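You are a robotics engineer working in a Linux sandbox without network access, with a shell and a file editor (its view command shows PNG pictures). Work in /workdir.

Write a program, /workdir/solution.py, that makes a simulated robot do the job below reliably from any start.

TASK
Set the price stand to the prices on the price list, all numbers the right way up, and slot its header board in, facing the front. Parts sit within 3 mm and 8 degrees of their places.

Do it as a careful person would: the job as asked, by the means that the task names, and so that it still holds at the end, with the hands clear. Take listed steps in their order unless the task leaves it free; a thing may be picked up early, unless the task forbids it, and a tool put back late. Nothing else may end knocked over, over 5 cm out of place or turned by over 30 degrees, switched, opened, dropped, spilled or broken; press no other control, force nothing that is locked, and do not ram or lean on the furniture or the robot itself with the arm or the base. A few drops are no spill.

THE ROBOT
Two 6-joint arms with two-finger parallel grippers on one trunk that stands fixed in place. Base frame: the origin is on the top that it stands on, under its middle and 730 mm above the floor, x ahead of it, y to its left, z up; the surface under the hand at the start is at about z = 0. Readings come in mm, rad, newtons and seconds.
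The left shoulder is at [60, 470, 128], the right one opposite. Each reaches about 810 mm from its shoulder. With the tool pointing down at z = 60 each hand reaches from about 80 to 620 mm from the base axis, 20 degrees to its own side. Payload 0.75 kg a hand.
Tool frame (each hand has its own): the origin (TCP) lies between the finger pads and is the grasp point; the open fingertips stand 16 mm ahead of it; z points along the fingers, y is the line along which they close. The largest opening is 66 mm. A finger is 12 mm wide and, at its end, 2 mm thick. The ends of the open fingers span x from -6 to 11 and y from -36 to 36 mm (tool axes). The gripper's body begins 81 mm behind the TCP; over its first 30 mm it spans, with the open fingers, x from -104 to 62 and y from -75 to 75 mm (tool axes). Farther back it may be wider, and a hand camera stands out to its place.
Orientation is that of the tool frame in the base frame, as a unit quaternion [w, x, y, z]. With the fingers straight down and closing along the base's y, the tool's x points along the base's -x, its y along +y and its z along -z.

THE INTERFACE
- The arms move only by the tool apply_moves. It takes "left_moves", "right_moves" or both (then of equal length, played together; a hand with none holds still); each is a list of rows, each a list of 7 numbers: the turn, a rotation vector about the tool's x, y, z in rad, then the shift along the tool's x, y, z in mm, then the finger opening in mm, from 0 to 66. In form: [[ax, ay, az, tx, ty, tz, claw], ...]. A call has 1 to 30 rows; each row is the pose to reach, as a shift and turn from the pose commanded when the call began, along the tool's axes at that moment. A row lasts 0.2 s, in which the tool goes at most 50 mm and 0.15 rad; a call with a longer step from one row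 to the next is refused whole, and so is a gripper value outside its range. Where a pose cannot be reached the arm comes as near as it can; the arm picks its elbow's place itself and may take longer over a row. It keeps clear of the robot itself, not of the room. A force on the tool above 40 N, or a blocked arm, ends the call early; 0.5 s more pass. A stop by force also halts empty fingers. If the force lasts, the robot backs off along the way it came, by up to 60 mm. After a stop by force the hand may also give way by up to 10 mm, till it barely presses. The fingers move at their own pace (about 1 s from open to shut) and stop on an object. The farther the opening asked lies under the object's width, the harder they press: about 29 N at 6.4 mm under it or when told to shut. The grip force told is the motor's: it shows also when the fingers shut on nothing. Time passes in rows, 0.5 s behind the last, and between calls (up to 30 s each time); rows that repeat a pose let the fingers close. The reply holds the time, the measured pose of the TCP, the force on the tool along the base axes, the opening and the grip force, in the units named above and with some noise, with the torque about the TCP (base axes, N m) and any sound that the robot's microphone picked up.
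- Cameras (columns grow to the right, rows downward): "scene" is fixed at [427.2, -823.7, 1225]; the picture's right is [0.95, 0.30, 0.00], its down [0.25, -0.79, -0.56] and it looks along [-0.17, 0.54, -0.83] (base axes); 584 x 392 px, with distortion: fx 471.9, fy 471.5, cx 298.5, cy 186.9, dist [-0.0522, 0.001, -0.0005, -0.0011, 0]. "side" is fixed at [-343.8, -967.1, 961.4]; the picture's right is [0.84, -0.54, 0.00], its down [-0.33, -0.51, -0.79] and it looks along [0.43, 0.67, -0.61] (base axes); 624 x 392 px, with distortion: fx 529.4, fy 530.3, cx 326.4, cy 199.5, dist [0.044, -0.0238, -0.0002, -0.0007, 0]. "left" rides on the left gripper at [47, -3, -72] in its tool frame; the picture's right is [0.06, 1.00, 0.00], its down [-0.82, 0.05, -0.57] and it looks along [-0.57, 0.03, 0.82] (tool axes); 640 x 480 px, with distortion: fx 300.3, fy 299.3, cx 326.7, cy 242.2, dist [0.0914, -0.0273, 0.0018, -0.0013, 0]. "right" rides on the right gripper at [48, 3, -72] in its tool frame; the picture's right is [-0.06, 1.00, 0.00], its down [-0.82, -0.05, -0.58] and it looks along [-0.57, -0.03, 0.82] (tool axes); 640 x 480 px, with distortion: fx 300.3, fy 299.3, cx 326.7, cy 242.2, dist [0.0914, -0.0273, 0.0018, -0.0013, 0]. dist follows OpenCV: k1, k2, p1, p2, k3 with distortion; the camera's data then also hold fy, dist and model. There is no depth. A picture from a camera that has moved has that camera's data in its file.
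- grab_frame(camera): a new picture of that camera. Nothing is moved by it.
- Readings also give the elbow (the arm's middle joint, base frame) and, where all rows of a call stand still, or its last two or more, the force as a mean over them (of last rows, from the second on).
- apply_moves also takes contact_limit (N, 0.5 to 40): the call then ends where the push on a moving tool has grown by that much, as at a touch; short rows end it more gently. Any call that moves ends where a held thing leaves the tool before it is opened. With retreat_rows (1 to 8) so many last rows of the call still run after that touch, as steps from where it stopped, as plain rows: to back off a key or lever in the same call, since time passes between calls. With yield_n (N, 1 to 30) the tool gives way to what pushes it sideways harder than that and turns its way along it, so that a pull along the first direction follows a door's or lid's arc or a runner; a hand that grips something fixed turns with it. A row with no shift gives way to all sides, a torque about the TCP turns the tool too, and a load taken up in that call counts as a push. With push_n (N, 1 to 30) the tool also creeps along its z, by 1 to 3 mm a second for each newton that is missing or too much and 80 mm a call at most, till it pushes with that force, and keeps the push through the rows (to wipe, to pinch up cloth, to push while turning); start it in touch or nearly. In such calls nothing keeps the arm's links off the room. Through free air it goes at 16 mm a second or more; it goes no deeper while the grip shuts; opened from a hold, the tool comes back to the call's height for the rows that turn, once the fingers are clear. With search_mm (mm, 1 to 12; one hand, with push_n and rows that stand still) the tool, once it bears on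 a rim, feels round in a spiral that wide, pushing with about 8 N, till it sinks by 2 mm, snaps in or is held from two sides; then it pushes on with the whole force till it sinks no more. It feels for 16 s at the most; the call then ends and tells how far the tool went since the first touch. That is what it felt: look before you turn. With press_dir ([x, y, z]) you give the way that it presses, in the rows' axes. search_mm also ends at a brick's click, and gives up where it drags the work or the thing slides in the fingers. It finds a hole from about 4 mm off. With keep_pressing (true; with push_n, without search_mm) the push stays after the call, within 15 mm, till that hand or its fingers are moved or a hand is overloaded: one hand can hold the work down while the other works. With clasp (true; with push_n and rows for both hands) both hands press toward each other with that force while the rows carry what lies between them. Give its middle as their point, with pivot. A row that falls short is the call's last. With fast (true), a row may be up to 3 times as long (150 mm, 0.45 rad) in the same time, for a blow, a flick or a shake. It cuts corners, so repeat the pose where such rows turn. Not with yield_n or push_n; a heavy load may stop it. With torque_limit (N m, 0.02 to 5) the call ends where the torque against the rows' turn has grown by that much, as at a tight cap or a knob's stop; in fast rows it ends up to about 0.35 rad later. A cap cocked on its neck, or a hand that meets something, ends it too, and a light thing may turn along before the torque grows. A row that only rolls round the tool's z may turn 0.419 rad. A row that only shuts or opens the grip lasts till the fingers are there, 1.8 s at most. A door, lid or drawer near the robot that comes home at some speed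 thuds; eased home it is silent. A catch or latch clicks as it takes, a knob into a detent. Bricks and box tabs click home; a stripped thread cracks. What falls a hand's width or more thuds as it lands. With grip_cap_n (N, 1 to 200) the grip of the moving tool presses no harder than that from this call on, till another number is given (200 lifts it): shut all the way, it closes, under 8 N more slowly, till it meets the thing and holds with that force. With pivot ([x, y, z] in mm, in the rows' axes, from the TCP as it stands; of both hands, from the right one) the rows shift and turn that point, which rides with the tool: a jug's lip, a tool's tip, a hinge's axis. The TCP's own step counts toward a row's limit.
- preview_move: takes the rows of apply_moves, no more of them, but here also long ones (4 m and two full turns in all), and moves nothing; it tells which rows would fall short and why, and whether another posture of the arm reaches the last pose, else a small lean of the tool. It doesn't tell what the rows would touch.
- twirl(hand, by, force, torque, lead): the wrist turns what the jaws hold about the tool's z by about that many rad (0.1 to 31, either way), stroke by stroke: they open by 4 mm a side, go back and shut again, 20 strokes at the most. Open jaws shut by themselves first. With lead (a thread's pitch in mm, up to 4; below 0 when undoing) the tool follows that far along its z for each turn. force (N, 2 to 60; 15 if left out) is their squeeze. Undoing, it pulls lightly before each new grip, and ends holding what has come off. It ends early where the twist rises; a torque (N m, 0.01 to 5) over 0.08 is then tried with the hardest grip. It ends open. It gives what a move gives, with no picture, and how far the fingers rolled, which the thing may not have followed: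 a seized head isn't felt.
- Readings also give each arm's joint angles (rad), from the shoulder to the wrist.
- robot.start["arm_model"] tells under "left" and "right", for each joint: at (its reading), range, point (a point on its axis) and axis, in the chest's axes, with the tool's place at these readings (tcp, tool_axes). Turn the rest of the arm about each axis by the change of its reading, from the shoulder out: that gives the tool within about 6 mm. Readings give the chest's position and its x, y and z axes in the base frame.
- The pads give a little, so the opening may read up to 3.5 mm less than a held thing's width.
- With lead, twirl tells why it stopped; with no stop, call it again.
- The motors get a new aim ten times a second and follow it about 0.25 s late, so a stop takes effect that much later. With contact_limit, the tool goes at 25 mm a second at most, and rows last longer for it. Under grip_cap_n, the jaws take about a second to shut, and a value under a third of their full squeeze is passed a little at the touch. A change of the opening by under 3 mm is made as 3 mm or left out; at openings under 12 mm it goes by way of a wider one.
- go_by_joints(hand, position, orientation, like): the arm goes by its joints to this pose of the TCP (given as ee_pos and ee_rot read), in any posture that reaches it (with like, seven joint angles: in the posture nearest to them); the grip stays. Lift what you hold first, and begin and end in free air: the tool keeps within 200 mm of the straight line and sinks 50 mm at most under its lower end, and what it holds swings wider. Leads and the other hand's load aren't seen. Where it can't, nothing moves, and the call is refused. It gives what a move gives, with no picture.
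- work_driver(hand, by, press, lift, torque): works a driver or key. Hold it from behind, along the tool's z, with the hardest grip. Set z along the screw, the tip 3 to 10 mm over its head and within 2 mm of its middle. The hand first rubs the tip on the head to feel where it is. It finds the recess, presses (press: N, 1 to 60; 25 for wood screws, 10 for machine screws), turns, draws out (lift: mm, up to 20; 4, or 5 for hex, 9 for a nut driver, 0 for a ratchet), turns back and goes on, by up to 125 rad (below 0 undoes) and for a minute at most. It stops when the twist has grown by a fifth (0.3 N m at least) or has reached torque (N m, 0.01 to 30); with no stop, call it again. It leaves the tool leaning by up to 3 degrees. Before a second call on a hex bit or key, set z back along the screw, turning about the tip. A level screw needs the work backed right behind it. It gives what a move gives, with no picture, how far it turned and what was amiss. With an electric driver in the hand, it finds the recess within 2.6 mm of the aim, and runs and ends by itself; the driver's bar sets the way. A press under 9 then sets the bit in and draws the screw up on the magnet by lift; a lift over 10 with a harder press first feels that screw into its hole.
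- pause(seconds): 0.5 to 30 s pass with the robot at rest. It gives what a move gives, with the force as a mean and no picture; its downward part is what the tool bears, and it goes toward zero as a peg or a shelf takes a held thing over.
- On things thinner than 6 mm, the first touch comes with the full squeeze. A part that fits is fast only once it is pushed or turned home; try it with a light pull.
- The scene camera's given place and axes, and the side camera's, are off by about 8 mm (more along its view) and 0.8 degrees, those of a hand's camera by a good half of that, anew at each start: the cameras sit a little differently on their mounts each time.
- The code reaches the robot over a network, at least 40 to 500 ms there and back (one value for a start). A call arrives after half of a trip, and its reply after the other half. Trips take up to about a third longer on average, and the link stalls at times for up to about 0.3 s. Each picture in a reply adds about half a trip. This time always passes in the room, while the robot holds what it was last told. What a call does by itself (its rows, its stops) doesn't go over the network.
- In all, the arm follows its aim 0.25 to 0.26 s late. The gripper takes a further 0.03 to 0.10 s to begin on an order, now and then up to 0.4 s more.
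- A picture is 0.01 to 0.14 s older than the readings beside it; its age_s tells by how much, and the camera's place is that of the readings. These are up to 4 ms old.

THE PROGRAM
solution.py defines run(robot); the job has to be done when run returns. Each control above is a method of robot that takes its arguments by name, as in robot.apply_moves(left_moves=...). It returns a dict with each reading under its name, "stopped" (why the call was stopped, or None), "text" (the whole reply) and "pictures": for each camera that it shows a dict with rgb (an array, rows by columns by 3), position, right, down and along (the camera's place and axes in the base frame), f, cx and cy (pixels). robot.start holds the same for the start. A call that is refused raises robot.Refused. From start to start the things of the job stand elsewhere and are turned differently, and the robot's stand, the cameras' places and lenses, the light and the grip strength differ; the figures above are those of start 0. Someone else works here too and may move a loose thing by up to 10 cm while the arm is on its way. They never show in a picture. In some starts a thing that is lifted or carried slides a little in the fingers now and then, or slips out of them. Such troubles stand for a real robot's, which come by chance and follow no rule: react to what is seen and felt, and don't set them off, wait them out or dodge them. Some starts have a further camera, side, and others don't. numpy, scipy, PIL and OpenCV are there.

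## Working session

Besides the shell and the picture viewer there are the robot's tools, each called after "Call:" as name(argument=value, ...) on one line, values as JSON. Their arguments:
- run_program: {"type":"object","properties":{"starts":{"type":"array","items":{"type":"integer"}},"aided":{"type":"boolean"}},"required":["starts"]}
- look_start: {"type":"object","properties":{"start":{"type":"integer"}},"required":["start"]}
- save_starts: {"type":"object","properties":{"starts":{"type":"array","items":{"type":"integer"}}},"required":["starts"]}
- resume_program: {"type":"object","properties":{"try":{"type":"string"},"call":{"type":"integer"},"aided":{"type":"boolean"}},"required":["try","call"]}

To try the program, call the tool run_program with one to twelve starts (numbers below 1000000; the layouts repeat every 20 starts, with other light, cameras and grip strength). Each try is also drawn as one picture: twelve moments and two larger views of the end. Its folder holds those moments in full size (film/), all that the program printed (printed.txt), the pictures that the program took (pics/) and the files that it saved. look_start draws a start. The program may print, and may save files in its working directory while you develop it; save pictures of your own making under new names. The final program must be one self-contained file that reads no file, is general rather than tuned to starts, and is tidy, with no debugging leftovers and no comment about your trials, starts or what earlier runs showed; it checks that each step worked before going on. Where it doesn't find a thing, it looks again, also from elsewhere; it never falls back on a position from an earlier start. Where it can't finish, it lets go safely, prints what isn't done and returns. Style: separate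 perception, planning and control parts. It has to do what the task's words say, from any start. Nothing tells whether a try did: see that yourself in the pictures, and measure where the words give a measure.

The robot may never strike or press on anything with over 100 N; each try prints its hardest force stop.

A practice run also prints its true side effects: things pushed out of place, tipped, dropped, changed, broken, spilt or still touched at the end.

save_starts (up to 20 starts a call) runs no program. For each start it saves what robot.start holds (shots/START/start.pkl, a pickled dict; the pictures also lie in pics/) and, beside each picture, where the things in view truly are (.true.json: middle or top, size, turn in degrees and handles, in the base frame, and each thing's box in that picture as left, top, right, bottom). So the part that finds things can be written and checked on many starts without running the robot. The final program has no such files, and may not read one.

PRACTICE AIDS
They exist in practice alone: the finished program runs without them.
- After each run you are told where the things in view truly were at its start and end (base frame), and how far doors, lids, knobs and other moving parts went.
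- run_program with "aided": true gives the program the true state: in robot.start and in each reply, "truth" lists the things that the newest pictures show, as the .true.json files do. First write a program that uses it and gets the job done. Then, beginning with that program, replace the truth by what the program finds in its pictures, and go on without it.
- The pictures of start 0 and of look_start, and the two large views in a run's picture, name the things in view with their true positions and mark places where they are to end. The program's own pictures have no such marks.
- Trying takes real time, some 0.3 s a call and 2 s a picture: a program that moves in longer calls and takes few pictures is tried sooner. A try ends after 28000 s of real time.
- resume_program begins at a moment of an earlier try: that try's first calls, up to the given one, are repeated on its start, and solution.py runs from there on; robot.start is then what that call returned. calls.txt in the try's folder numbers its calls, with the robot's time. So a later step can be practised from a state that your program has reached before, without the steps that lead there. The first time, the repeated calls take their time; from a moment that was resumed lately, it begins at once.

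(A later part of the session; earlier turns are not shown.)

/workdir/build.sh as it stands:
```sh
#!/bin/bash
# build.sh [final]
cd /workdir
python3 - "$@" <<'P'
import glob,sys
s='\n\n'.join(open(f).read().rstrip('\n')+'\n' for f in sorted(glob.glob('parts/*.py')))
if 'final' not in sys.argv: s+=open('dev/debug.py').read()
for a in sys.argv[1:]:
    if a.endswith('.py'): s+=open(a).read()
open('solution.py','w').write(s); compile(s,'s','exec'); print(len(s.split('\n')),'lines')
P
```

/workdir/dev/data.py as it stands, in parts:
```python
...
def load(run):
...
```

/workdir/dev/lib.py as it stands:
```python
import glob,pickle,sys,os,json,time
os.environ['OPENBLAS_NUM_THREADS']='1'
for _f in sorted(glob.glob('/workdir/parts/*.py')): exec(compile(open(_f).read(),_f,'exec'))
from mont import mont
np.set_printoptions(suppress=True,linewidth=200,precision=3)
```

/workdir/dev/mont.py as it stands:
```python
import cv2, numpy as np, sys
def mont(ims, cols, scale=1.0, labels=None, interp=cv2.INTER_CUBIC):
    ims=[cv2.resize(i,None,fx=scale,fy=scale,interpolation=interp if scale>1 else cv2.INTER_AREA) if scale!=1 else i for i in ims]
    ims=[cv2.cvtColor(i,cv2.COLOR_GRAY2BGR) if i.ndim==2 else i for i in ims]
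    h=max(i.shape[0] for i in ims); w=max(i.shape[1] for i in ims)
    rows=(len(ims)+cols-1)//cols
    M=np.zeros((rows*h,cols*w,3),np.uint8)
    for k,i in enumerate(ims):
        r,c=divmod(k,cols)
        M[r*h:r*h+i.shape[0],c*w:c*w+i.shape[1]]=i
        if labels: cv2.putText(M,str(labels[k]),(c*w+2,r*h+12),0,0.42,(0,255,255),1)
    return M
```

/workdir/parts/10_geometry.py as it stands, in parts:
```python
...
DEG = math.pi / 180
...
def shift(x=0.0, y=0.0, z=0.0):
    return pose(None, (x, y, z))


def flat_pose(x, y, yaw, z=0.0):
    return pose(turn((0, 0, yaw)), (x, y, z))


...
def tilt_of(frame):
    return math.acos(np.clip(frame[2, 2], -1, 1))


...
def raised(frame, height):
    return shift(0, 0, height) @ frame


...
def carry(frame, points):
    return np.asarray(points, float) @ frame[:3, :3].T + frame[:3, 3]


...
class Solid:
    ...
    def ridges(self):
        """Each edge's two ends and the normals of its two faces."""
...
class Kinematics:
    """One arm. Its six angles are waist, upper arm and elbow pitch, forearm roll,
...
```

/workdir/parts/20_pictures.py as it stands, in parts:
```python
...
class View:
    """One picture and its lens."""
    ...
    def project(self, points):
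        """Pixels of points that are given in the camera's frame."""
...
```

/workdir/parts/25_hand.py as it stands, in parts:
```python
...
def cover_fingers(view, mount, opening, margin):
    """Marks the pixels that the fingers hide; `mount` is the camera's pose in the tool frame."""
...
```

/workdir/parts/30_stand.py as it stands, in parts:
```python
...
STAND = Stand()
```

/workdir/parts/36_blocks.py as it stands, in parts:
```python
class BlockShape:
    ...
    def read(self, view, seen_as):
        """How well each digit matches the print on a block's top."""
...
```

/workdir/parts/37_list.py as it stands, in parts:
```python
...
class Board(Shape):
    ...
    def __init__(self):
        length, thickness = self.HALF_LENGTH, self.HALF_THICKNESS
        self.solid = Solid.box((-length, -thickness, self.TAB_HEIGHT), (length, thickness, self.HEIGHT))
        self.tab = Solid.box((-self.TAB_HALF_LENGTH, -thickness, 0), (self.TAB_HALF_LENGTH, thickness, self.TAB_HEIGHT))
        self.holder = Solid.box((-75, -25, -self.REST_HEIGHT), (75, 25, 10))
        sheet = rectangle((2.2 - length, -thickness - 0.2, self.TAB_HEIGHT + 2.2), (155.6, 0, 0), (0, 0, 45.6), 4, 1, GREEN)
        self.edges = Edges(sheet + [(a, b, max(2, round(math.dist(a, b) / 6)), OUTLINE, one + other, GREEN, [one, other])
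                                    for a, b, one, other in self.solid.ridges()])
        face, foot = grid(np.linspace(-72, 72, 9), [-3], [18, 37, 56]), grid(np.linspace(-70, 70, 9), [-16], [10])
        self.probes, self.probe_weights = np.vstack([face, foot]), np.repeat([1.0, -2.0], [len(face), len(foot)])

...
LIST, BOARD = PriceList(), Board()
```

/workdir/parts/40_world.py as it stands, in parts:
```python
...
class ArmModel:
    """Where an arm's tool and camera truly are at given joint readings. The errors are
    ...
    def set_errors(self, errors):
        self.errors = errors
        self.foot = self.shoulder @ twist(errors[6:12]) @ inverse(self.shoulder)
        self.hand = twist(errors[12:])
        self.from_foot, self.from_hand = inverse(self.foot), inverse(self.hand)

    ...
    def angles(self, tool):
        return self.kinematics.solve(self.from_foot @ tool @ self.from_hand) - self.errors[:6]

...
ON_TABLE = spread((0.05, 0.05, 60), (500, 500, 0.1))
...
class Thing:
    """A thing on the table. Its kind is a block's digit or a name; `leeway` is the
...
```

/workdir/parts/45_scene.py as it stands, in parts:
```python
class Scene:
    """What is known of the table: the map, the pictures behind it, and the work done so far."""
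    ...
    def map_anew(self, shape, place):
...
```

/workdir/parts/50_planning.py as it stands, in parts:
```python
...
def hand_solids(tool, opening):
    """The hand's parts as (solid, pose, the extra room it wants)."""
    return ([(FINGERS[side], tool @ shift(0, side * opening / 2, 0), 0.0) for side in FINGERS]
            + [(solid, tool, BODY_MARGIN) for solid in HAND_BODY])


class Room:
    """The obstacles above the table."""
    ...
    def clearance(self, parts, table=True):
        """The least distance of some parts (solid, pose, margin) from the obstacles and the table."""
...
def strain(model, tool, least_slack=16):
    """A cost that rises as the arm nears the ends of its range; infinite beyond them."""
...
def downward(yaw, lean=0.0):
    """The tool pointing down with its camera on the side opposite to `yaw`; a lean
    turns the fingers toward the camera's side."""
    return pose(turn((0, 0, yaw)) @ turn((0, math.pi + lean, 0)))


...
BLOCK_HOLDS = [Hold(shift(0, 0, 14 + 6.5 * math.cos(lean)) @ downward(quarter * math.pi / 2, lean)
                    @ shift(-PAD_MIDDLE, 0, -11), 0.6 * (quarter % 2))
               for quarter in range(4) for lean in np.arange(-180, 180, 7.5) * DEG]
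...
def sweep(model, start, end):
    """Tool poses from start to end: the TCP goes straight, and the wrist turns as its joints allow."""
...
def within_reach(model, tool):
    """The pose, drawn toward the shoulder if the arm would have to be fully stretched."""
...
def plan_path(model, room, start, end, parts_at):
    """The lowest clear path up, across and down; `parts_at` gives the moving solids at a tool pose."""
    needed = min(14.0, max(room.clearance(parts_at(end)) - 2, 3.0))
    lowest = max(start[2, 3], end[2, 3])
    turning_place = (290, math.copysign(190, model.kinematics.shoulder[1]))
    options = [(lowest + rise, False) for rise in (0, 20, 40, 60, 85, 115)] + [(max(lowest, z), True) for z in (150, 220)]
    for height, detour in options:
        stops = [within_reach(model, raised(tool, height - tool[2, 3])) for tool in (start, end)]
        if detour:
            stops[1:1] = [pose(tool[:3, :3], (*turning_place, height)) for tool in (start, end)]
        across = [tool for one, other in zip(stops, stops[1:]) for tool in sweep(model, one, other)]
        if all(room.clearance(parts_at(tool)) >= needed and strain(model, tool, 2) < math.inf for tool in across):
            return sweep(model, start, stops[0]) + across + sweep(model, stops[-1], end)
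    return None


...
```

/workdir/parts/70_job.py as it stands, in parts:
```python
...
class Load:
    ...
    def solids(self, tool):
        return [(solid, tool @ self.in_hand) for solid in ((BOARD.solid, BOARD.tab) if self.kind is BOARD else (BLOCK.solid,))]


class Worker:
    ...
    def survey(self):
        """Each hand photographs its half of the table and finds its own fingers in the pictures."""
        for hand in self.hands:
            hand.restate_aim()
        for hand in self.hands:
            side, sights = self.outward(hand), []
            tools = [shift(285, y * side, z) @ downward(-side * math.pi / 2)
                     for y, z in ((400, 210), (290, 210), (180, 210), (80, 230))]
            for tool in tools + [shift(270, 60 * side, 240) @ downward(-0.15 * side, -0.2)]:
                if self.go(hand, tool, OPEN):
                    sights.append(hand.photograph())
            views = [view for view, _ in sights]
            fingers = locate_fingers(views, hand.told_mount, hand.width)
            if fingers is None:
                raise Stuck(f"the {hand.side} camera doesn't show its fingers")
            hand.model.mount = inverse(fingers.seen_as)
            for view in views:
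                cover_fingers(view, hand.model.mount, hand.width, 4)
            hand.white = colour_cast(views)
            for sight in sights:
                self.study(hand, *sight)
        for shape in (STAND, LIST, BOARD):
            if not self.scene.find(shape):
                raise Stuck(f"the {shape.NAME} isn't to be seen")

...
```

Call:
run_program(starts=[2], aided=true)

```text
start 2: the program ran to its end; ended at 61 s after 25 calls; force stops 0; side effects: none; picture: runs/006_start2/film.png
truly, at the start (base frame, mm): price stand middle [275.0, -7.0, 28.0], turned -80.0 degrees; number two block middle [126.0, -278.0, 16.0], turned -97.0 degrees; number seven block middle [357.0, -275.0, 16.0], turned -11.0 degrees; number zero block middle [401.0, -326.0, 16.0], turned -96.0 degrees; number three block middle [403.0, 242.0, 16.0], turned -46.0 degrees; number two block middle [269.0, 158.0, 16.0], turned -175.0 degrees; number zero block middle [230.0, -175.0, 16.0], turned -9.0 degrees; number eight block middle [337.0, 174.0, 16.0], turned -86.0 degrees; number six block middle [178.0, 163.0, 16.0], turned 26.0 degrees; number zero block middle [175.0, 271.0, 16.0], turned -9.0 degrees; number one block middle [146.0, -208.0, 16.0], turned -38.0 degrees; number zero block middle [400.0, 150.0, 16.0], turned 172.0 degrees; number eight block middle [298.0, -209.0, 16.0], turned -123.0 degrees; number zero block middle [242.0, -248.0, 16.0], turned -99.0 degrees; header board middle [528.0, -222.0, 39.0], turned -58.0 degrees; number nine block middle [345.0, -165.0, 16.0], turned -89.0 degrees
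truly, at the end (base frame, mm): price stand middle [275.0, -7.0, 28.0], turned -80.0 degrees; number two block middle [126.0, -278.0, 16.0], turned -97.0 degrees; number seven block middle [357.0, -275.0, 16.0], turned -11.0 degrees; number zero block middle [401.0, -326.0, 16.0], turned -96.0 degrees; number three block middle [403.0, 242.0, 16.0], turned -46.0 degrees; number two block middle [269.0, 158.0, 16.0], turned -175.0 degrees; number zero block middle [230.0, -175.0, 16.0], turned -9.0 degrees; number eight block middle [337.0, 174.0, 16.0], turned -86.0 degrees; number six block middle [178.0, 163.0, 16.0], turned 26.0 degrees; number zero block middle [175.0, 271.0, 16.0], turned -9.0 degrees; number one block middle [146.0, -208.0, 16.0], turned -38.0 degrees; number zero block middle [400.0, 150.0, 16.0], turned 172.0 degrees; number eight block middle [298.0, -209.0, 16.0], turned -123.0 degrees; number zero block middle [242.0, -248.0, 16.0], turned -99.0 degrees; header board middle [528.0, -222.0, 39.0], turned -58.0 degrees; white bonbon middle [300.0, -411.0, 14.0], turned -81.0 degrees
Not done: the header board isn't to be seen
```

```bash
cd /workdir && wc -l parts/*; cat runs/006_start2/log.txt | cut -c1-220; cat > dev/rv.py <<'E'
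from lib import *
def rundir(r): return glob.glob(f'/workdir/runs/{r}')[0]
def views(run,ids=None):
    D=pickle.load(open(rundir(run)+'/views.pkl','rb')); out=[]
    for i,d in enumerate(D['views']):
        if ids is not None and i not in ids and i-len(D['views']) not in ids: continue
        p=dict(d['pic']); p['rgb']=cv2.imdecode(p['rgb'],1)[...,::-1]; v=View(p); v.i=i; v.d=d; v.camera=d['camera']; v.white=d['white']; cover_fingers(v,d['mount'],d['width'],4); out.append(v)
    return out
def bgr(v): return np.ascontiguousarray(v.rgb.astype(np.uint8)[...,::-1])
def draw(v,edges,fit,scale=2,im=None):
    if im is None: im=cv2.resize(bgr(v),None,fx=scale,fy=scale,interpolation=cv2.INTER_CUBIC)
    px=(v.project(carry(fit.seen_as,edges.points))+.5)*scale-.5
    for k in fit.visible: cv2.circle(im,tuple((px[k]*16).round().astype(int).tolist()),20,(0,255,0) if k in fit.agreeing else (0,0,255),-1,cv2.LINE_AA,4)
    return im
if __name__=='__main__':
    V=views(sys.argv[1],[int(a) for a in sys.argv[4:]] or None)
    cv2.imwrite('/workdir/v/a.png',mont([bgr(v) for v in V],int(sys.argv[2]),float(sys.argv[3]),[v.i for v in V]))
E
python3 dev/rv.py 006_start2 4 0.6
```

```text
   16 parts/00_head.py
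  211 parts/10_geometry.py
  283 parts/20_pictures.py
   40 parts/25_hand.py
   82 parts/30_stand.py
   34 parts/35_glyphs.py
  121 parts/36_blocks.py
  134 parts/37_list.py
  188 parts/40_world.py
  141 parts/45_scene.py
  230 parts/50_planning.py
  101 parts/60_control.py
  253 parts/70_job.py
 1834 total
  0    0.0 > survey
  3    7.8   . follow l 24 P(285.0,400.0,210.0 yaw90.0 tilt180.0) err [-0.5, 2.0, -2.0] 0.44 dq [2.1, -0.9, 7.4, 6.4, -3.1, 4.5] F [0.5, -0.8, 2.9] w 66.00
  4   12.8   . follow r 19 P(285.0,-400.0,210.0 yaw-90.0 tilt180.0) err [0.9, -0.8, -2.6] 0.36 dq [-0.5, 5.6, 4.3, -4.6, -5.5, -0.2] F [1.1, 1.2, 4.2] w 66.00
  5   12.8   PIC 0 right
  6   15.9   . follow r 8 P(285.0,-290.0,210.0 yaw-90.0 tilt180.0) err [-2.3, 2.2, -0.3] 0.40 dq [7.0, 0.5, 0.6, 5.8, 1.6, 3.7] F [-4.9, -5.8, -4.1] w 66.00
  7   15.9   PIC 1 right
  8   19.0   . follow r 8 P(285.0,-180.0,210.0 yaw-90.0 tilt180.0) err [-0.4, -1.9, 1.2] 0.26 dq [-1.5, -3.2, -0.1, -1.5, 7.5, -1.4] F [-5.6, -8.4, -4.3] w 66.00
  9   19.0   PIC 2 right
 10   22.1   . follow r 8 P(285.0,-80.0,230.0 yaw-90.0 tilt180.0) err [2.5, 1.0, 2.2] 0.18 dq [-2.6, 8.7, -20.6, -2.5, 10.5, -1.5] F [-6.7, -13.4, -6.5] w 66.00
 11   22.1   PIC 3 right
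 12   26.6   . follow r 15 P(270.0,-60.0,240.0 yaw-171.4 tilt168.5) err [0.0, -1.7, -0.8] 0.55 dq [-3.9, -12.5, 21.0, 5.8, -16.7, -4.4] F [5.8, 13.2, 5.4] w 66.00
 13   26.6   PIC 4 right
 13   26.6     sees  slip [0.0, 0.0, 0.0] [0.0, 0.0, 0.0]
 13   26.6     sees 0 2 7 0 1 8 9 slip [0.0, 0.0, 0.0] [0.0, -0.0, -0.0]
 13   26.6     sees 1 8 0 9 slip [0.1, -0.1, -0.0] [0.0, 0.1, 0.1]
 13   26.6     sees  slip [0.0, 0.0, 0.0] [0.0, 0.0, 0.0]
 13   26.6     sees 2 8 8 9 3 slip [-0.0, 0.0, 0.0] [-0.1, 0.1, -0.3]
 14   34.0   . follow r 23 P(285.0,-400.0,210.0 yaw-90.0 tilt180.0) err [1.4, -0.0, -0.4] 0.22 dq [-0.9, 6.9, -4.3, -1.2, 0.7, 0.2] F [1.3, 1.4, 4.4] w 66.00
 15   35.8   . follow l 3 P(285.0,400.0,210.0 yaw90.0 tilt180.0) err [1.7, -1.6, 1.2] 0.47 dq [-1.3, 8.1, -10.4, -3.6, 4.1, -8.2] F [-4.9, 3.4, -5.3] w 66.00
 16   35.8   PIC 5 left
 17   38.9   . follow l 8 P(285.0,290.0,210.0 yaw90.0 tilt180.0) err [-0.5, 1.6, -3.1] 0.47 dq [1.3, 1.4, 9.1, 2.9, -2.7, 1.0] F [-1.6, 4.0, -0.6] w 66.00
 18   38.9   PIC 6 left
 19   42.0   . follow l 8 P(285.0,180.0,210.0 yaw90.0 tilt180.0) err [-3.9, -1.3, 3.8] 0.33 dq [-8.7, -8.0, -2.8, -3.4, 6.4, -7.2] F [-4.2, 7.2, -4.3] w 66.00
 20   42.0   PIC 7 left
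 21   44.9   . follow l 7 P(285.0,80.0,230.0 yaw90.0 tilt180.0) err [4.7, 1.1, -0.3] 0.36 dq [11.5, 1.7, -1.5, -2.9, -5.0, 14.0] F [-5.7, 11.4, -5.4] w 66.00
 22   44.9   PIC 8 left
 23   49.4   . follow l 15 P(270.0,60.0,240.0 yaw171.4 tilt168.5) err [-4.0, -0.5, 1.6] 0.10 dq [-8.2, -3.9, 0.2, -0.6, 4.5, -6.6] F [4.0, -7.6, 2.4] w 66.00
 24   49.4   PIC 9 left
 24   49.4     sees 3 5 4 8 slip [-0.0, 0.0, 0.0] [-0.0, 0.0, -0.1]
 24   49.4     sees 0 3 5 4 8 2 0 slip [0.0, -0.0, 0.0] [-0.1, -0.1, 0.2]
 24   49.4     sees 8 6 2 0 slip [0.0, -0.1, 0.0] [-0.0, 0.0, 0.1]
 24   49.4     sees  slip [0.0, 0.0, 0.0] [0.0, 0.0, 0.0]
 24   49.4     sees 4 8 8 9 3 0 slip [-0.0, 0.0, 0.0] [-0.0, -0.2, -0.3]
 24   49.4     < map_anew price stand P(278.4,-6.0,3.0 yaw-79.7 tilt0.6) = <price stand P(278.4,-6.0,0.0 yaw-79.7 tilt0.0)> 
 24   49.4   < find price stand = True cpu1.7
 24   49.4   < find price list = True 
 24   49.4   < find header board = False 
 25   60.5 . follow l 23 P(285.0,400.0,210.0 yaw90.0 tilt180.0) err [0.5, -0.2, -2.6] 0.58 dq [1.2, 2.7, 6.5, -2.0, -8.7, 11.3] F [0.5, 0.9, 4.2] w 66.00
 25   60.5 END cpu 7.07
```

View /workdir/v/a.png

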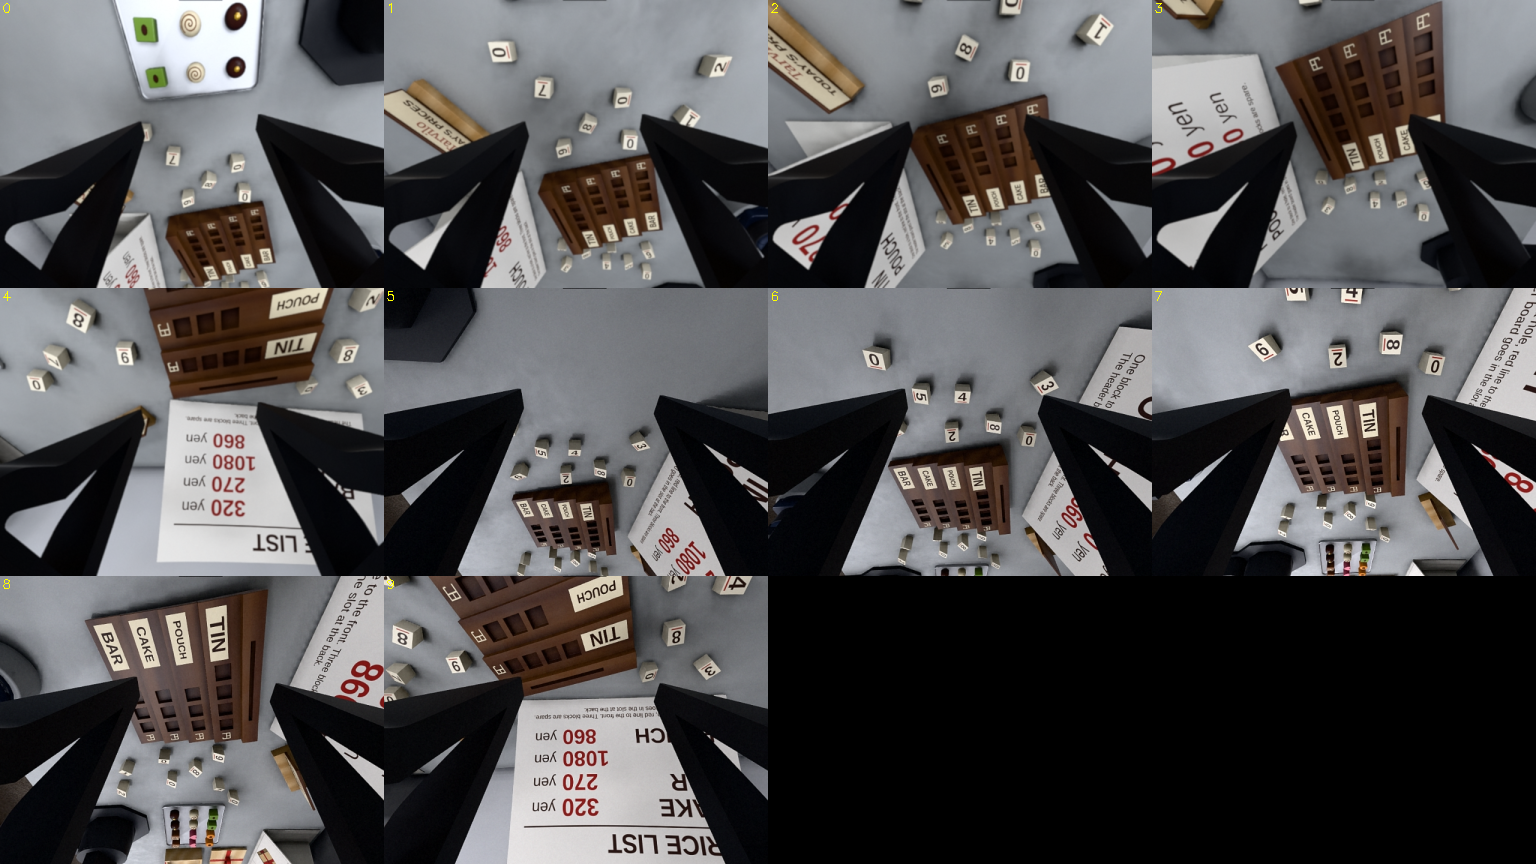

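```bash
cd /workdir && python3 - <<'E'
p='parts/70_job.py'; s=open(p).read()
s=s.replace('''            for tool in tools + [shift(270, 60 * side, 240) @ downward(-0.15 * side, -0.2)]:''','''            tools += [shift(270, y * side, 240) @ downward(-0.15 * side, -0.2) for y in (60, 270)]
            for tool in tools:''')
open(p,'w').write(s)
p='parts/37_list.py'; s=open(p).read()
s=s.replace('''                                    for a, b, one, other in self.solid.ridges()])''','''                                    for a, b, one, other in self.solid.ridges() if max(a[2], b[2]) > self.TAB_HEIGHT])''')
open(p,'w').write(s)
E
./build.sh
```

```text
1941 lines
```

Call:
run_program(starts=[2], aided=true)

```text
start 2: the program ran to its end; ended at 94 s after 29 calls; force stops 0; side effects: none; picture: runs/007_start2/film.png
truly, at the start (base frame, mm): price stand middle [275.0, -7.0, 28.0], turned -80.0 degrees; number two block middle [126.0, -278.0, 16.0], turned -97.0 degrees; number seven block middle [357.0, -275.0, 16.0], turned -11.0 degrees; number zero block middle [401.0, -326.0, 16.0], turned -96.0 degrees; number three block middle [403.0, 242.0, 16.0], turned -46.0 degrees; number two block middle [269.0, 158.0, 16.0], turned -175.0 degrees; number zero block middle [230.0, -175.0, 16.0], turned -9.0 degrees; number eight block middle [337.0, 174.0, 16.0], turned -86.0 degrees; number six block middle [178.0, 163.0, 16.0], turned 26.0 degrees; number zero block middle [175.0, 271.0, 16.0], turned -9.0 degrees; number one block middle [146.0, -208.0, 16.0], turned -38.0 degrees; number zero block middle [400.0, 150.0, 16.0], turned 172.0 degrees; number eight block middle [298.0, -209.0, 16.0], turned -123.0 degrees; number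 zero block middle [242.0, -248.0, 16.0], turned -99.0 degrees; header board middle [528.0, -222.0, 39.0], turned -58.0 degrees; number nine block middle [345.0, -165.0, 16.0], turned -89.0 degrees
truly, at the end (base frame, mm): price stand middle [275.0, -7.0, 28.0], turned -80.0 degrees; number two block middle [126.0, -278.0, 16.0], turned -97.0 degrees; number seven block middle [357.0, -275.0, 16.0], turned -11.0 degrees; number zero block middle [401.0, -326.0, 16.0], turned -96.0 degrees; number three block middle [403.0, 242.0, 16.0], turned -46.0 degrees; number two block middle [269.0, 158.0, 16.0], turned -175.0 degrees; number zero block middle [230.0, -175.0, 16.0], turned -9.0 degrees; number eight block middle [337.0, 174.0, 16.0], turned -86.0 degrees; number six block middle [178.0, 163.0, 16.0], turned 26.0 degrees; number zero block middle [175.0, 271.0, 16.0], turned -9.0 degrees; number one block middle [146.0, -208.0, 16.0], turned -38.0 degrees; number zero block middle [400.0, 150.0, 16.0], turned 172.0 degrees; number eight block middle [298.0, -209.0, 16.0], turned -123.0 degrees; number zero block middle [242.0, -248.0, 16.0], turned -99.0 degrees; header board middle [528.0, -222.0, 39.0], turned -58.0 degrees; white bonbon middle [300.0, -411.0, 14.0], turned -81.0 degrees
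```

```bash
cd /workdir && grep -v follow runs/007_start2/log.txt | tail -n +24 | head -20 | cut -c1-260; tail -3 runs/007_start2/log.txt
```

```text
 28   58.2     sees 8 8 9 3 0 slip [-0.0, 0.0, 0.1] [-0.0, -0.2, -0.3]
 28   58.2     sees 2 4 8 3 0 slip [-0.0, -0.0, -0.0] [0.1, 0.5, -0.0]
 28   58.2     < map_anew price stand P(280.4,-7.4,2.8 yaw-79.8 tilt0.7) = <price stand P(280.4,-7.4,0.0 yaw-79.8 tilt0.0)> 
 28   58.2   < find price stand = True cpu2.0
 28   58.2   < find price list = True 
 28   58.2     < map_anew header board P(535.3,-225.1,8.2 yaw-57.9 tilt1.0) = <header board P(535.3,-225.1,8.0 yaw-57.9 tilt0.0)> 
 28   58.2   < find header board = True 
 28   58.2 < survey = None cpu8.1
 28   58.2 > read_prices
 28   58.2 < read_prices = {(0, 0): 0, (0, 1): 7, (0, 2): 2, (1, 0): 0, (1, 1): 2, (1, 2): 3, (2, 0): 0, (2, 1): 6, (2, 2): 8, (3, 0): 0, (3, 1): 8, (3, 2): 0, (3, 3): 1} 
 28   58.2 < choose = [<0 P(406.2,148.7,-0.0 yaw172.1 tilt0.0)> [2 0] T(G(L P(-0.5,0.0,31.5 yaw180.0 tilt165.0) o42 c0.23) o29 c1.04 via None)] cpu1.1
 28   58.2 > take <0 P(406.2,148.7,-0.0 yaw172.1 tilt0.0)> G(L P(-0.5,0.0,31.5 yaw180.0 tilt165.0) o42 c0.23)
 28   58.2 < take = False 
 28   58.2 < choose = [<0 P(406.2,148.7,-0.0 yaw172.1 tilt0.0)> [2 0] T(G(L P(-0.5,0.0,31.5 yaw180.0 tilt165.0) o42 c0.23) o29 c1.04 via None)] cpu1.1
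 28   58.2 > take <0 P(406.2,148.7,-0.0 yaw172.1 tilt0.0)> G(L P(-0.5,0.0,31.5 yaw180.0 tilt165.0) o42 c0.23)
 28   58.2 < take = False 
 28   58.2 < choose = [<0 P(406.2,148.7,-0.0 yaw172.1 tilt0.0)> [2 0] T(G(L P(-0.5,0.0,31.5 yaw180.0 tilt165.0) o42 c0.23) o29 c1.04 via None)] cpu1.1
 28   58.2 > take <0 P(406.2,148.7,-0.0 yaw172.1 tilt0.0)> G(L P(-0.5,0.0,31.5 yaw180.0 tilt165.0) o42 c0.23)
 28   58.2 < take = False 
 28   58.2 < choose = [<0 P(406.2,148.7,-0.0 yaw172.1 tilt0.0)> [2 0] T(G(L P(-0.5,0.0,31.5 yaw180.0 tilt165.0) o42 c0.23) o29 c1.04 via None)] cpu1.1
 28   58.2 < take = False 
 29   93.6 . follow l 20 P(285.0,400.0,210.0 yaw90.0 tilt180.0) err [0.4, -2.3, -3.4] 0.99 dq [-12.8, 12.9, 0.8, 4.8, -0.9, -2.6] F [0.1, -1.3, 3.6] w 66.00
 29   93.6 END cpu 54.19
```

```bash
cd /workdir && cat >> dev/rv.py <<'E'
E
python3 - <<'E'
p='/workdir/dev/rv.py'; s=open(p).read()
s=s.replace("if __name__","""def scene_at(run,i):
    D=pickle.load(open(rundir(run)+'/views.pkl','rb')); M={}
    for d in D['views']:
        if d['side'] not in M: M[d['side']]=m=ArmModel(Kinematics(D['start']['arm_model'][d['side']],128),d['mount']); m.set_errors(d['errors'])
    S=Scene([M['right'],M['left']]); d=D['views'][i]
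    for k,p in d['things']:
        if k==STAND.NAME: S.map_anew(STAND,p)
        elif k==BOARD.NAME: S.map_anew(BOARD,p)
        else: S.world.things.append(Thing(int(k) if k.isdigit() else None,p,ON_TABLE))
    S.seated=d['seated']; S.list_place=d['list_place']; S.holder_place=d['holder']; return S,M,d
if __name__""")
open(p,'w').write(s)
E
cat > dev/t11.py <<'E'
from rv import *
S,M,d=scene_at('007*',-1); S.map_anew(STAND,flat_pose(280,-7,-80*DEG)); m=M['left']; R=Room(S.solids())
h=min(BLOCK_HOLDS,key=lambda h:norm(h.tool[:3,3]-(-.5,0,31.5))+abs(tilt_of(h.tool)/DEG-165)+(h.tool[0,0]>0))
end=raised(flat_pose(406,148.7,172*DEG)@h.tool,40); print(R.clearance(hand_solids(end,66)),m.angles(d['tool']),m.angles(end),m.kinematics.limits.T)
print([(round(R.clearance(hand_solids(t,66))),strain(m,t,2)) for t in sweep(m,d['tool'],within_reach(m,raised(end,170)))])
E
python3 dev/t11.py
```

```text
21.078500642798797 [-0.872 -1.701  1.672  0.152  1.429 -0.7  ] [-0.691 -0.747  0.988 -0.136  1.555  2.608] [[-3.054 -3.19  -0.161 -3.053 -1.833 -3.055]
 [ 3.054 -0.153  2.911  3.055  2.199  3.054]]
[(25, 0), (25, 0), (25, 0), (25, 0), (25, 0), (25, 0), (25, 0), (25, 0), (25, 0), (25, 0), (25, 0), (25, 0), (25, 0), (25, 0), (25, 0), (25, 0), (25, 0), (25, 0), (25, 0), (25, 0), (25, np.float64(0.019814844315971435)), (25, np.float64(0.08818868182847148)), (25, np.float64(0.20987903528620572)), (25, np.float64(0.3915153440077158)), (25, np.float64(0.6435648544125918)), (25, np.float64(0.9849337897314043)), (25, np.float64(1.4587836790268276))]
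```

```bash
cd /workdir && cat >> dev/t11.py <<'E'
S.list_place=flat_pose(490,25,-90*DEG); R=Room(S.solids())
for h in BLOCK_HOLDS:
    if norm(h.tool[:3,3]-(-.5,0,31.5))<1.2:
        end=raised(flat_pose(406,148.7,172*DEG)@h.tool,40); print(h.tool[:3,3],m.angles(end),R.clearance(hand_solids(end,66)),plan_path(m,R,d['tool'],end,lambda t:hand_solids(t,66)) is None, m.angles(within_reach(m,raised(end,170))))
E
python3 dev/t11.py | tail -n +4
```

```text
[-0.529  0.    31.525] [-0.691 -0.747  0.988 -0.136  1.555  2.608] 21.078500642798797 False [-0.69  -0.714  0.352 -0.163  2.151  2.517]
[-0.    -0.529 31.525] [-0.652 -0.986  1.393 -0.263  1.049  1.177] 15.653508227582854 False [-0.652 -1.07   0.943 -0.228  1.568  1.044]
[ 0.     0.944 31.664] [-0.704 -0.95   1.314 -0.122  1.139  1.054] 15.811153714728292 False [-0.704 -1.009  0.832 -0.111  1.677  0.991]
[ 0.529 -0.    31.525] [-0.818 -1.028  1.46   0.202  0.943 -0.781] 16.991775590768597 False [-0.818 -1.125  1.023  0.164  1.468 -0.678]
[-0.944  0.    31.664] [-0.78  -0.97   1.347  0.088  1.09  -0.677] 18.137119531845514 False [-0.78  -1.036  0.874  0.078  1.628 -0.632]
[ 0.     0.529 31.525] [-0.833 -0.791  1.065  0.201  1.469 -2.302] 18.891979285657868 False [-0.833 -0.776  0.463  0.225  2.043 -2.178]
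[-0.    -0.944 31.664] [-0.791 -0.856  1.158  0.107  1.349 -2.249] 15.829742693785228 False [-0.791 -0.87   0.608  0.11   1.911 -2.189]
```

```bash
cd /workdir && python3 - <<'E'
p='parts/50_planning.py'; s=open(p).read()
s=s.replace('''    lowest = max(start[2, 3], end[2, 3])''','''    lowest = min(start[2, 3], end[2, 3])''').replace("(0, 20, 40, 60, 85, 115)","(0, 15, 30, 45, 60, 80, 110)").replace("raised(tool, height - tool[2, 3])) for","raised(tool, max(0, height - tool[2, 3]))) for")
open(p,'w').write(s)
E
./build.sh
```

```text
1941 lines
```

Call:
run_program(starts=[2], aided=true)

```text
start 2: the program ran to its end; ended at 913 s after 481 calls; force stops 0; side effects: none; picture: runs/008_start2/film.png
truly, at the start (base frame, mm): price stand middle [275.0, -7.0, 28.0], turned -80.0 degrees; number two block middle [126.0, -278.0, 16.0], turned -97.0 degrees; number seven block middle [357.0, -275.0, 16.0], turned -11.0 degrees; number zero block middle [401.0, -326.0, 16.0], turned -96.0 degrees; number three block middle [403.0, 242.0, 16.0], turned -46.0 degrees; number two block middle [269.0, 158.0, 16.0], turned -175.0 degrees; number zero block middle [230.0, -175.0, 16.0], turned -9.0 degrees; number eight block middle [337.0, 174.0, 16.0], turned -86.0 degrees; number six block middle [178.0, 163.0, 16.0], turned 26.0 degrees; number zero block middle [175.0, 271.0, 16.0], turned -9.0 degrees; number one block middle [146.0, -208.0, 16.0], turned -38.0 degrees; number zero block middle [400.0, 150.0, 16.0], turned 172.0 degrees; number eight block middle [298.0, -209.0, 16.0], turned -123.0 degrees; number zero block middle [242.0, -248.0, 16.0], turned -99.0 degrees; header board middle [528.0, -222.0, 39.0], turned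 -58.0 degrees; number nine block middle [345.0, -165.0, 16.0], turned -89.0 degrees
truly, at the end (base frame, mm): price stand middle [275.0, -6.0, 28.0], turned -80.0 degrees; number two block middle [193.0, -30.0, 25.0], turned -79.0 degrees; number seven block middle [199.0, -60.0, 25.0], turned -79.0 degrees; number zero block middle [346.0, -64.0, 52.0], turned -79.0 degrees; number three block middle [240.0, -21.0, 34.0], turned -79.0 degrees; number two block middle [246.0, -52.0, 34.0], turned -80.0 degrees; number zero block middle [335.0, -3.0, 52.0], turned -79.0 degrees; number eight block middle [341.0, -34.0, 52.0], turned -80.0 degrees; number six block middle [293.0, -43.0, 43.0], turned -80.0 degrees; number zero block middle [298.0, -73.0, 43.0], turned -80.0 degrees; number one block middle [329.0, 27.0, 52.0], turned -80.0 degrees; number zero block middle [252.0, -82.0, 34.0], turned -80.0 degrees; number eight block middle [287.0, -12.0, 43.0], turned -79.0 degrees; number zero block middle [204.0, -91.0, 25.0], turned -80.0 degrees; header board middle [528.0, -222.0, 39.0], turned -58.0 degrees; white bonbon middle [300.0, -411.0, 14.0], turned -81.0 degrees
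not verified (3, 2)
not verified (0, 1)
not verified (0, 0)
```

```bash
cd /workdir; sed -n '52,130p' runs/008_start2/log.txt | cut -c1-200 | sed 's/ tilt1[0-9.]*//; s/, /,/g'; grep -c . runs/008_start2/log.txt; grep -E "STOPPED|SOUND|END" runs/008_start2/log.txt | cut -c1-200 | head -20; du -sh runs/008_start2
```

```text
 31   73.0     sees 3 2 slip [-0.1,-0.1,0.1] [0.3,0.3,-0.5]
 31   73.0 < take = False 
 31   73.0 < choose = [<0 P(178.6,270.7,-0.0 yaw-9.0 tilt0.0)> [2 0] T(G(L P(-0.5,0.0,31.5 yaw180.0) o42 c0.23) o29 c1.03 via None)] 
 31   73.0 > take <0 P(178.6,270.7,-0.0 yaw-9.0 tilt0.0)> G(L P(-0.5,0.0,31.5 yaw180.0) o42 c0.23)
 33   83.4   . follow l 34 P(178.1,270.8,71.5 yaw171.0) err [-0.7,0.7,-1.8] 0.40 dq [-1.2,5.4,1.9,-1.1,-0.6,-0.3] F [1.7,-0.3,3.5] w 42.10
 34   83.4   PIC 13 left
 34   83.4     sees 0 6 4 slip [0.1,0.1,-0.0] [0.2,0.2,0.3]
 35   85.3   . follow l 1 P(177.7,270.8,55.8 yaw171.4) err [-0.6,0.8,-0.6] 0.49 dq [-0.1,2.9,-1.1,-3.5,5.5,-1.5] F [2.0,-0.5,3.6] w 42.10
 36   87.4   . follow l 4 P(177.7,270.8,31.8 yaw171.4) err [0.0,-1.0,-0.7] 0.29 dq [-5.8,5.3,-0.6,9.8,-3.3,-12.2] F [1.8,-0.2,4.7] w 42.10
 38   91.3   . follow l 4 P(178.0,270.0,56.0 yaw170.8) err [2.3,-1.3,4.1] 1.11 dq [4.1,-12.7,-3.5,6.0,0.9,-7.7] F [1.0,-1.1,-6.3] w 20.80
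 38   91.3 < take = True 
 38   91.3 > insert [2 0] G(L P(-0.5,0.0,31.5 yaw180.0) o29 c0.80)
 39   97.0   . follow l 22 P(302.5,-74.8,96.1 yaw99.9) err [-1.2,0.4,-3.8] 0.72 dq [-2.0,5.4,1.2,1.5,2.2,7.0] F [-8.2,15.7,-2.6] w 20.80
 40   97.0     PIC 14 left
 40   97.0       sees price stand 9 slip [-0.1,-0.1,0.1] [-0.4,-0.0,0.4]
 40   97.0       block track 0 Fit(74/76 P(5.1,-27.6,96.8 yaw94.4)) [0.2,-0.2,-0.4,-0.2,-0.0,0.6] 0.86
 40   97.0   < measure_load left = True P(8.1,-0.0,29.0 yaw179.9) 
 41   99.3   . follow l 3 P(302.8,-75.1,71.9 yaw100.4) err [-3.2,-2.0,-1.8] 0.50 dq [-4.1,1.1,4.9,-7.3,-8.8,2.9] F [1.8,-1.4,3.1] w 20.80
 42  100.8   . follow l 1 P(302.8,-75.1,69.9 yaw100.4) err [-3.0,-0.4,-0.3] 0.52 dq [-5.2,0.6,-1.0,1.1,5.5,1.7] F [-4.8,5.4,3.5] w 20.80
 43  102.2   . follow l 1 P(302.8,-75.1,69.9 yaw100.4) err [1.3,1.3,-0.5] 0.35 dq [2.1,1.3,-1.3,2.6,4.5,4.4] F [2.5,-9.5,-0.7] w 20.80
 44  103.7   . follow l 1 P(302.8,-75.1,69.9 yaw100.4) err [1.7,0.2,-0.2] 0.41 dq [2.8,0.8,-0.1,-0.6,-2.7,-3.8] F [5.1,-8.0,-2.5] w 20.80
 45  105.1   . follow l 1 P(302.8,-75.1,69.9 yaw100.4) err [0.4,2.0,-0.8] 0.40 dq [2.4,-0.9,3.2,-0.8,5.0,2.8] F [3.5,-5.8,-2.1] w 20.80
 46  106.6   . follow l 1 P(302.8,-75.1,69.9 yaw100.4) err [2.7,-4.4,3.5] 1.11 dq [0.8,5.4,-18.4,-0.1,-6.1,3.4] F [-4.0,8.2,0.5] w 20.80
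 47  108.0   . follow l 1 P(302.8,-75.1,69.9 yaw100.4) err [-0.0,0.9,-2.6] 0.26 dq [1.1,1.5,5.2,-1.7,-2.5,0.8] F [7.4,-12.7,-2.5] w 20.80
 48  109.9   . follow l 3 P(302.8,-75.1,61.9 yaw100.4) err [-1.0,0.4,0.9] 0.21 dq [-1.5,-4.2,4.5,1.1,-0.1,-5.4] F [4.2,-6.6,3.4] w 20.80
 49  111.5   . follow l 2 P(302.8,-75.1,56.9 yaw100.4) err [-0.4,0.7,3.8] 0.15 dq [0.2,-4.6,-4.8,-0.1,11.7,-1.5] F [-4.3,8.5,2.8] w 20.80
 50  113.6   . follow l 4 P(302.4,-74.4,85.7 yaw100.4) err [0.1,2.8,0.3] 0.49 dq [1.2,-4.8,6.1,3.2,6.7,0.3] F [-1.0,-0.2,-5.5] w 20.80
 51  115.5   . follow l 3 P(302.8,-75.1,95.6 yaw100.4) err [-0.2,-0.2,2.0] 0.34 dq [-1.8,-4.6,2.4,4.5,-2.5,-4.3] F [-3.6,8.1,-0.7] w 20.80
 52  115.5     PIC 15 left
 52  115.5       sees price stand 9 slip [-0.0,-0.0,0.1] [-0.7,0.0,0.9]
 52  115.5       block track 0 Fit(74/74 P(5.3,-29.5,98.8 yaw93.9)) [0.4,-0.9,0.3,0.3,0.2,-2.8] 0.86
 52  115.5   < measure_load left = True P(8.5,0.2,31.8 yaw179.6) 
 53  117.7   . follow l 3 P(303.0,-75.2,74.4 yaw100.2) err [-1.4,0.2,-4.2] 0.45 dq [-0.3,3.7,6.7,-6.2,-4.8,2.7] F [2.2,-3.9,2.6] w 20.80
 54  119.2   . follow l 1 P(303.0,-75.2,72.4 yaw100.2) err [0.2,-0.8,1.7] 0.43 dq [-1.4,1.9,-9.2,4.0,6.1,3.4] F [2.0,-3.1,-5.1] w 20.80
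 55  120.7   . follow l 1 P(303.0,-75.2,72.4 yaw100.2) err [0.1,0.9,-0.3] 0.80 dq [1.6,-4.4,9.5,-2.4,-5.8,-10.9] F [5.3,-10.9,-1.8] w 20.80
 56  122.1   . follow l 1 P(303.0,-75.2,72.4 yaw100.2) err [0.9,-1.0,2.6] 0.59 dq [0.7,4.9,-17.6,0.4,12.8,9.8] F [-7.2,14.9,-1.7] w 20.80
 57  123.6   . follow l 1 P(303.0,-75.2,72.4 yaw100.2) err [-1.5,0.1,-3.9] 0.34 dq [-3.7,3.3,5.8,4.0,-4.5,-3.1] F [9.5,-18.3,-0.3] w 20.80
 58  125.0   . follow l 1 P(303.0,-75.2,72.4 yaw100.2) err [-0.2,-0.1,1.2] 0.23 dq [0.5,-2.8,1.7,-2.4,-1.1,-1.3] F [0.7,-2.1,-6.1] w 20.80
 59  126.5   . follow l 1 P(303.0,-75.2,72.4 yaw100.2) err [1.2,-1.1,2.6] 0.31 dq [0.2,2.2,-12.3,3.1,6.0,0.7] F [-5.5,11.7,-0.5] w 20.80
 60  128.3   . follow l 3 P(303.0,-75.2,64.4 yaw100.2) err [-0.6,0.9,-2.1] 0.08 dq [-0.0,-4.7,16.0,-1.2,-12.5,1.3] F [3.8,-6.5,2.6] w 20.80
 61  130.0   . follow l 2 P(303.0,-75.2,59.4 yaw100.2) err [-0.4,0.2,0.5] 0.43 dq [0.6,-7.6,13.6,-3.9,-12.1,5.5] F [0.7,0.6,4.7] w 20.80
 63  134.9   . follow l 6 P(302.3,-75.2,104.9 yaw100.1) err [2.5,1.4,0.1] 0.67 dq [4.0,-5.1,9.5,2.2,-8.2,-6.8] F [-0.7,1.2,-4.6] w 28.90
 64  134.9   PIC 16 left
 64  134.9     sees price stand 9 slip [-0.0,-0.0,0.1] [-0.8,0.0,0.6]
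 64  134.9       block track 0 Fit(84/89 P(4.0,-63.9,128.6 yaw95.5)) [0.5,0.3,-0.5,0.1,-0.1,1.2] 0.98
 64  134.9   < block_in_hole [2 0] 0 = True 
 64  134.9 < insert = None 
 64  134.9 < choose = [<6 P(181.5,162.7,-0.0 yaw25.6 tilt0.0)> [2 1] T(G(L P(0.9,0.0,31.7 yaw180.0) o42 c0.08) o29 c0.69 via None)] 
 64  134.9 > take <6 P(181.5,162.7,-0.0 yaw25.6 tilt0.0)> G(L P(0.9,0.0,31.7 yaw180.0) o42 c0.08)
 65  141.6   . follow l 20 P(182.4,163.1,71.6 yaw-154.4) err [-0.4,0.4,-0.6] 0.74 dq [1.6,-5.3,8.8,-3.6,-11.9,12.5] F [2.9,-8.7,-0.6] w 41.90
 66  141.6   PIC 17 left
 66  141.6     sees 6 5 4 3 slip [-0.0,0.1,-0.0] [0.1,-0.0,-0.4]
 67  143.5   . follow l 1 P(182.0,163.0,56.0 yaw-154.0) err [-1.7,1.5,-2.4] 1.03 dq [-2.9,8.8,-1.9,-2.2,10.2,-8.4] F [1.1,1.0,2.8] w 41.90
 68  144.9   . follow l 1 P(182.0,163.0,56.0 yaw-154.0) err [0.1,-0.7,3.5] 0.90 dq [-0.5,-13.8,4.2,1.3,-6.1,0.3] F [1.4,-8.4,-1.9] w 41.90
 69  146.4   . follow l 1 P(182.0,163.0,56.0 yaw-154.0) err [1.4,-0.9,-1.7] 0.32 dq [2.9,9.5,-5.7,0.5,0.1,5.7] F [-2.9,6.6,0.6] w 41.90
 70  147.8   . follow l 1 P(182.0,163.0,56.0 yaw-154.0) err [-0.7,0.5,2.6] 0.24 dq [-3.9,-7.0,-0.8,3.8,8.5,-3.7] F [3.6,-7.6,-1.7] w 41.90
 71  149.3   . follow l 1 P(182.0,163.0,56.0 yaw-154.0) err [-0.9,-0.1,-3.4] 0.33 dq [-1.7,8.6,1.8,-1.7,-5.6,-4.6] F [-0.8,-1.0,3.0] w 41.90
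 72  150.8   . follow l 1 P(182.0,163.0,56.0 yaw-154.0) err [1.3,-1.9,3.9] 0.69 dq [3.7,-7.5,-5.8,-3.6,1.5,3.9] F [-2.0,-0.8,-5.5] w 41.90
 73  153.7   . follow l 4 P(182.0,163.0,32.0 yaw-154.0) err [-1.5,1.1,-4.4] 0.79 dq [-4.2,9.8,4.9,2.2,-6.5,4.2] F [1.0,-0.6,3.0] w 41.90
 74  156.0   . follow l 5 P(180.5,164.0,67.6 yaw-154.6) err [0.4,0.5,-0.9] 0.40 dq [0.0,4.5,-1.9,2.6,3.8,-3.6] F [-0.7,0.5,-5.7] w 41.90
 74  156.0 < take = False 
 74  156.0 < choose = [<6 P(181.5,162.7,-0.0 yaw25.8 tilt0.0)> [2 1] T(G(L P(0.9,0.0,31.7 yaw180.0) o42 c0.08) o29 c0.69 via None)] 
 74  156.0 > take <6 P(181.5,162.7,-0.0 yaw25.8 tilt0.0)> G(L P(0.9,0.0,31.7 yaw180.0) o42 c0.08)
 75  158.7   . follow l 3 P(182.3,163.1,71.7 yaw-154.2) err [-0.9,-0.1,-0.7] 0.43 dq [-2.4,0.6,2.0,-0.3,-2.6,5.0] F [-0.7,0.1,-5.8] w 41.90
 76  158.7   PIC 18 left
 76  158.7     sees 6 5 4 3 slip [-0.0,0.0,-0.0] [-0.1,-0.0,-0.3]
 77  160.6   . follow l 1 P(181.9,162.9,56.1 yaw-154.0) err [-0.7,2.0,-2.9] 0.18 dq [1.2,0.6,10.8,-1.8,-9.7,1.1] F [0.9,-0.3,4.4] w 41.90
 78  162.1   . follow l 1 P(181.9,162.9,56.1 yaw-154.0) err [0.8,-3.3,4.7] 0.50 dq [-2.4,-1.7,-16.3,2.5,14.2,-8.3] F [1.1,-0.9,-4.7] w 41.90
 79  163.5   . follow l 1 P(181.9,162.9,56.1 yaw-154.0) err [-1.4,2.3,-4.6] 0.67 dq [-1.0,5.9,10.6,-1.3,-8.9,6.6] F [0.1,-2.0,3.8] w 41.90
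 80  165.0   . follow l 1 P(181.9,162.9,56.1 yaw-154.0) err [1.0,-1.4,5.4] 0.85 dq [2.2,-10.0,-8.7,-2.2,10.6,-7.1] F [-1.1,0.8,-5.2] w 41.90
 81  166.4   . follow l 1 P(181.9,162.9,56.1 yaw-154.0) err [-0.1,1.6,-4.4] 0.70 dq [2.1,7.3,7.7,-1.1,-9.9,11.6] F [1.4,-1.4,3.7] w 41.90
 82  167.9   . follow l 1 P(181.9,162.9,56.1 yaw-154.0) err [0.9,-1.6,3.2] 0.37 dq [-1.9,-2.1,-9.5,5.4,9.6,-5.6] F [2.1,1.1,-6.3] w 41.90
 83  170.9   . follow l 4 P(181.9,162.9,32.1 yaw-154.0) err [-1.1,3.2,-2.5] 0.24 dq [1.9,-2.7,14.3,-3.4,-10.2,2.3] F [2.0,-0.6,3.5] w 41.90
 84  173.2   . follow l 5 P(180.8,166.0,69.6 yaw-154.0) err [0.2,0.2,-0.0] 0.39 dq [3.3,-3.5,4.2,-4.3,-6.6,4.8] F [-0.5,0.5,-4.9] w 41.90
 84  173.2 < take = False 
 84  173.2 < choose = [<6 P(181.3,162.6,0.0 yaw25.9 tilt0.0)> [2 1] T(G(L P(0.9,0.0,31.7 yaw180.0) o42 c0.08) o29 c0.69 via None)] 
 84  173.2 > take <6 P(181.3,162.6,0.0 yaw25.9 tilt0.0)> G(L P(0.9,0.0,31.7 yaw180.0) o42 c0.08)
 85  175.9   . follow l 3 P(182.2,163.0,71.7 yaw-154.1) err [-1.1,1.0,-3.5] 0.77 dq [-3.3,8.1,3.5,2.2,-1.6,3.7] F [-2.5,8.1,-1.4] w 41.90
 86  175.9   PIC 19 left
682
481  913.1 END cpu 42.59
58M	runs/008_start2
```

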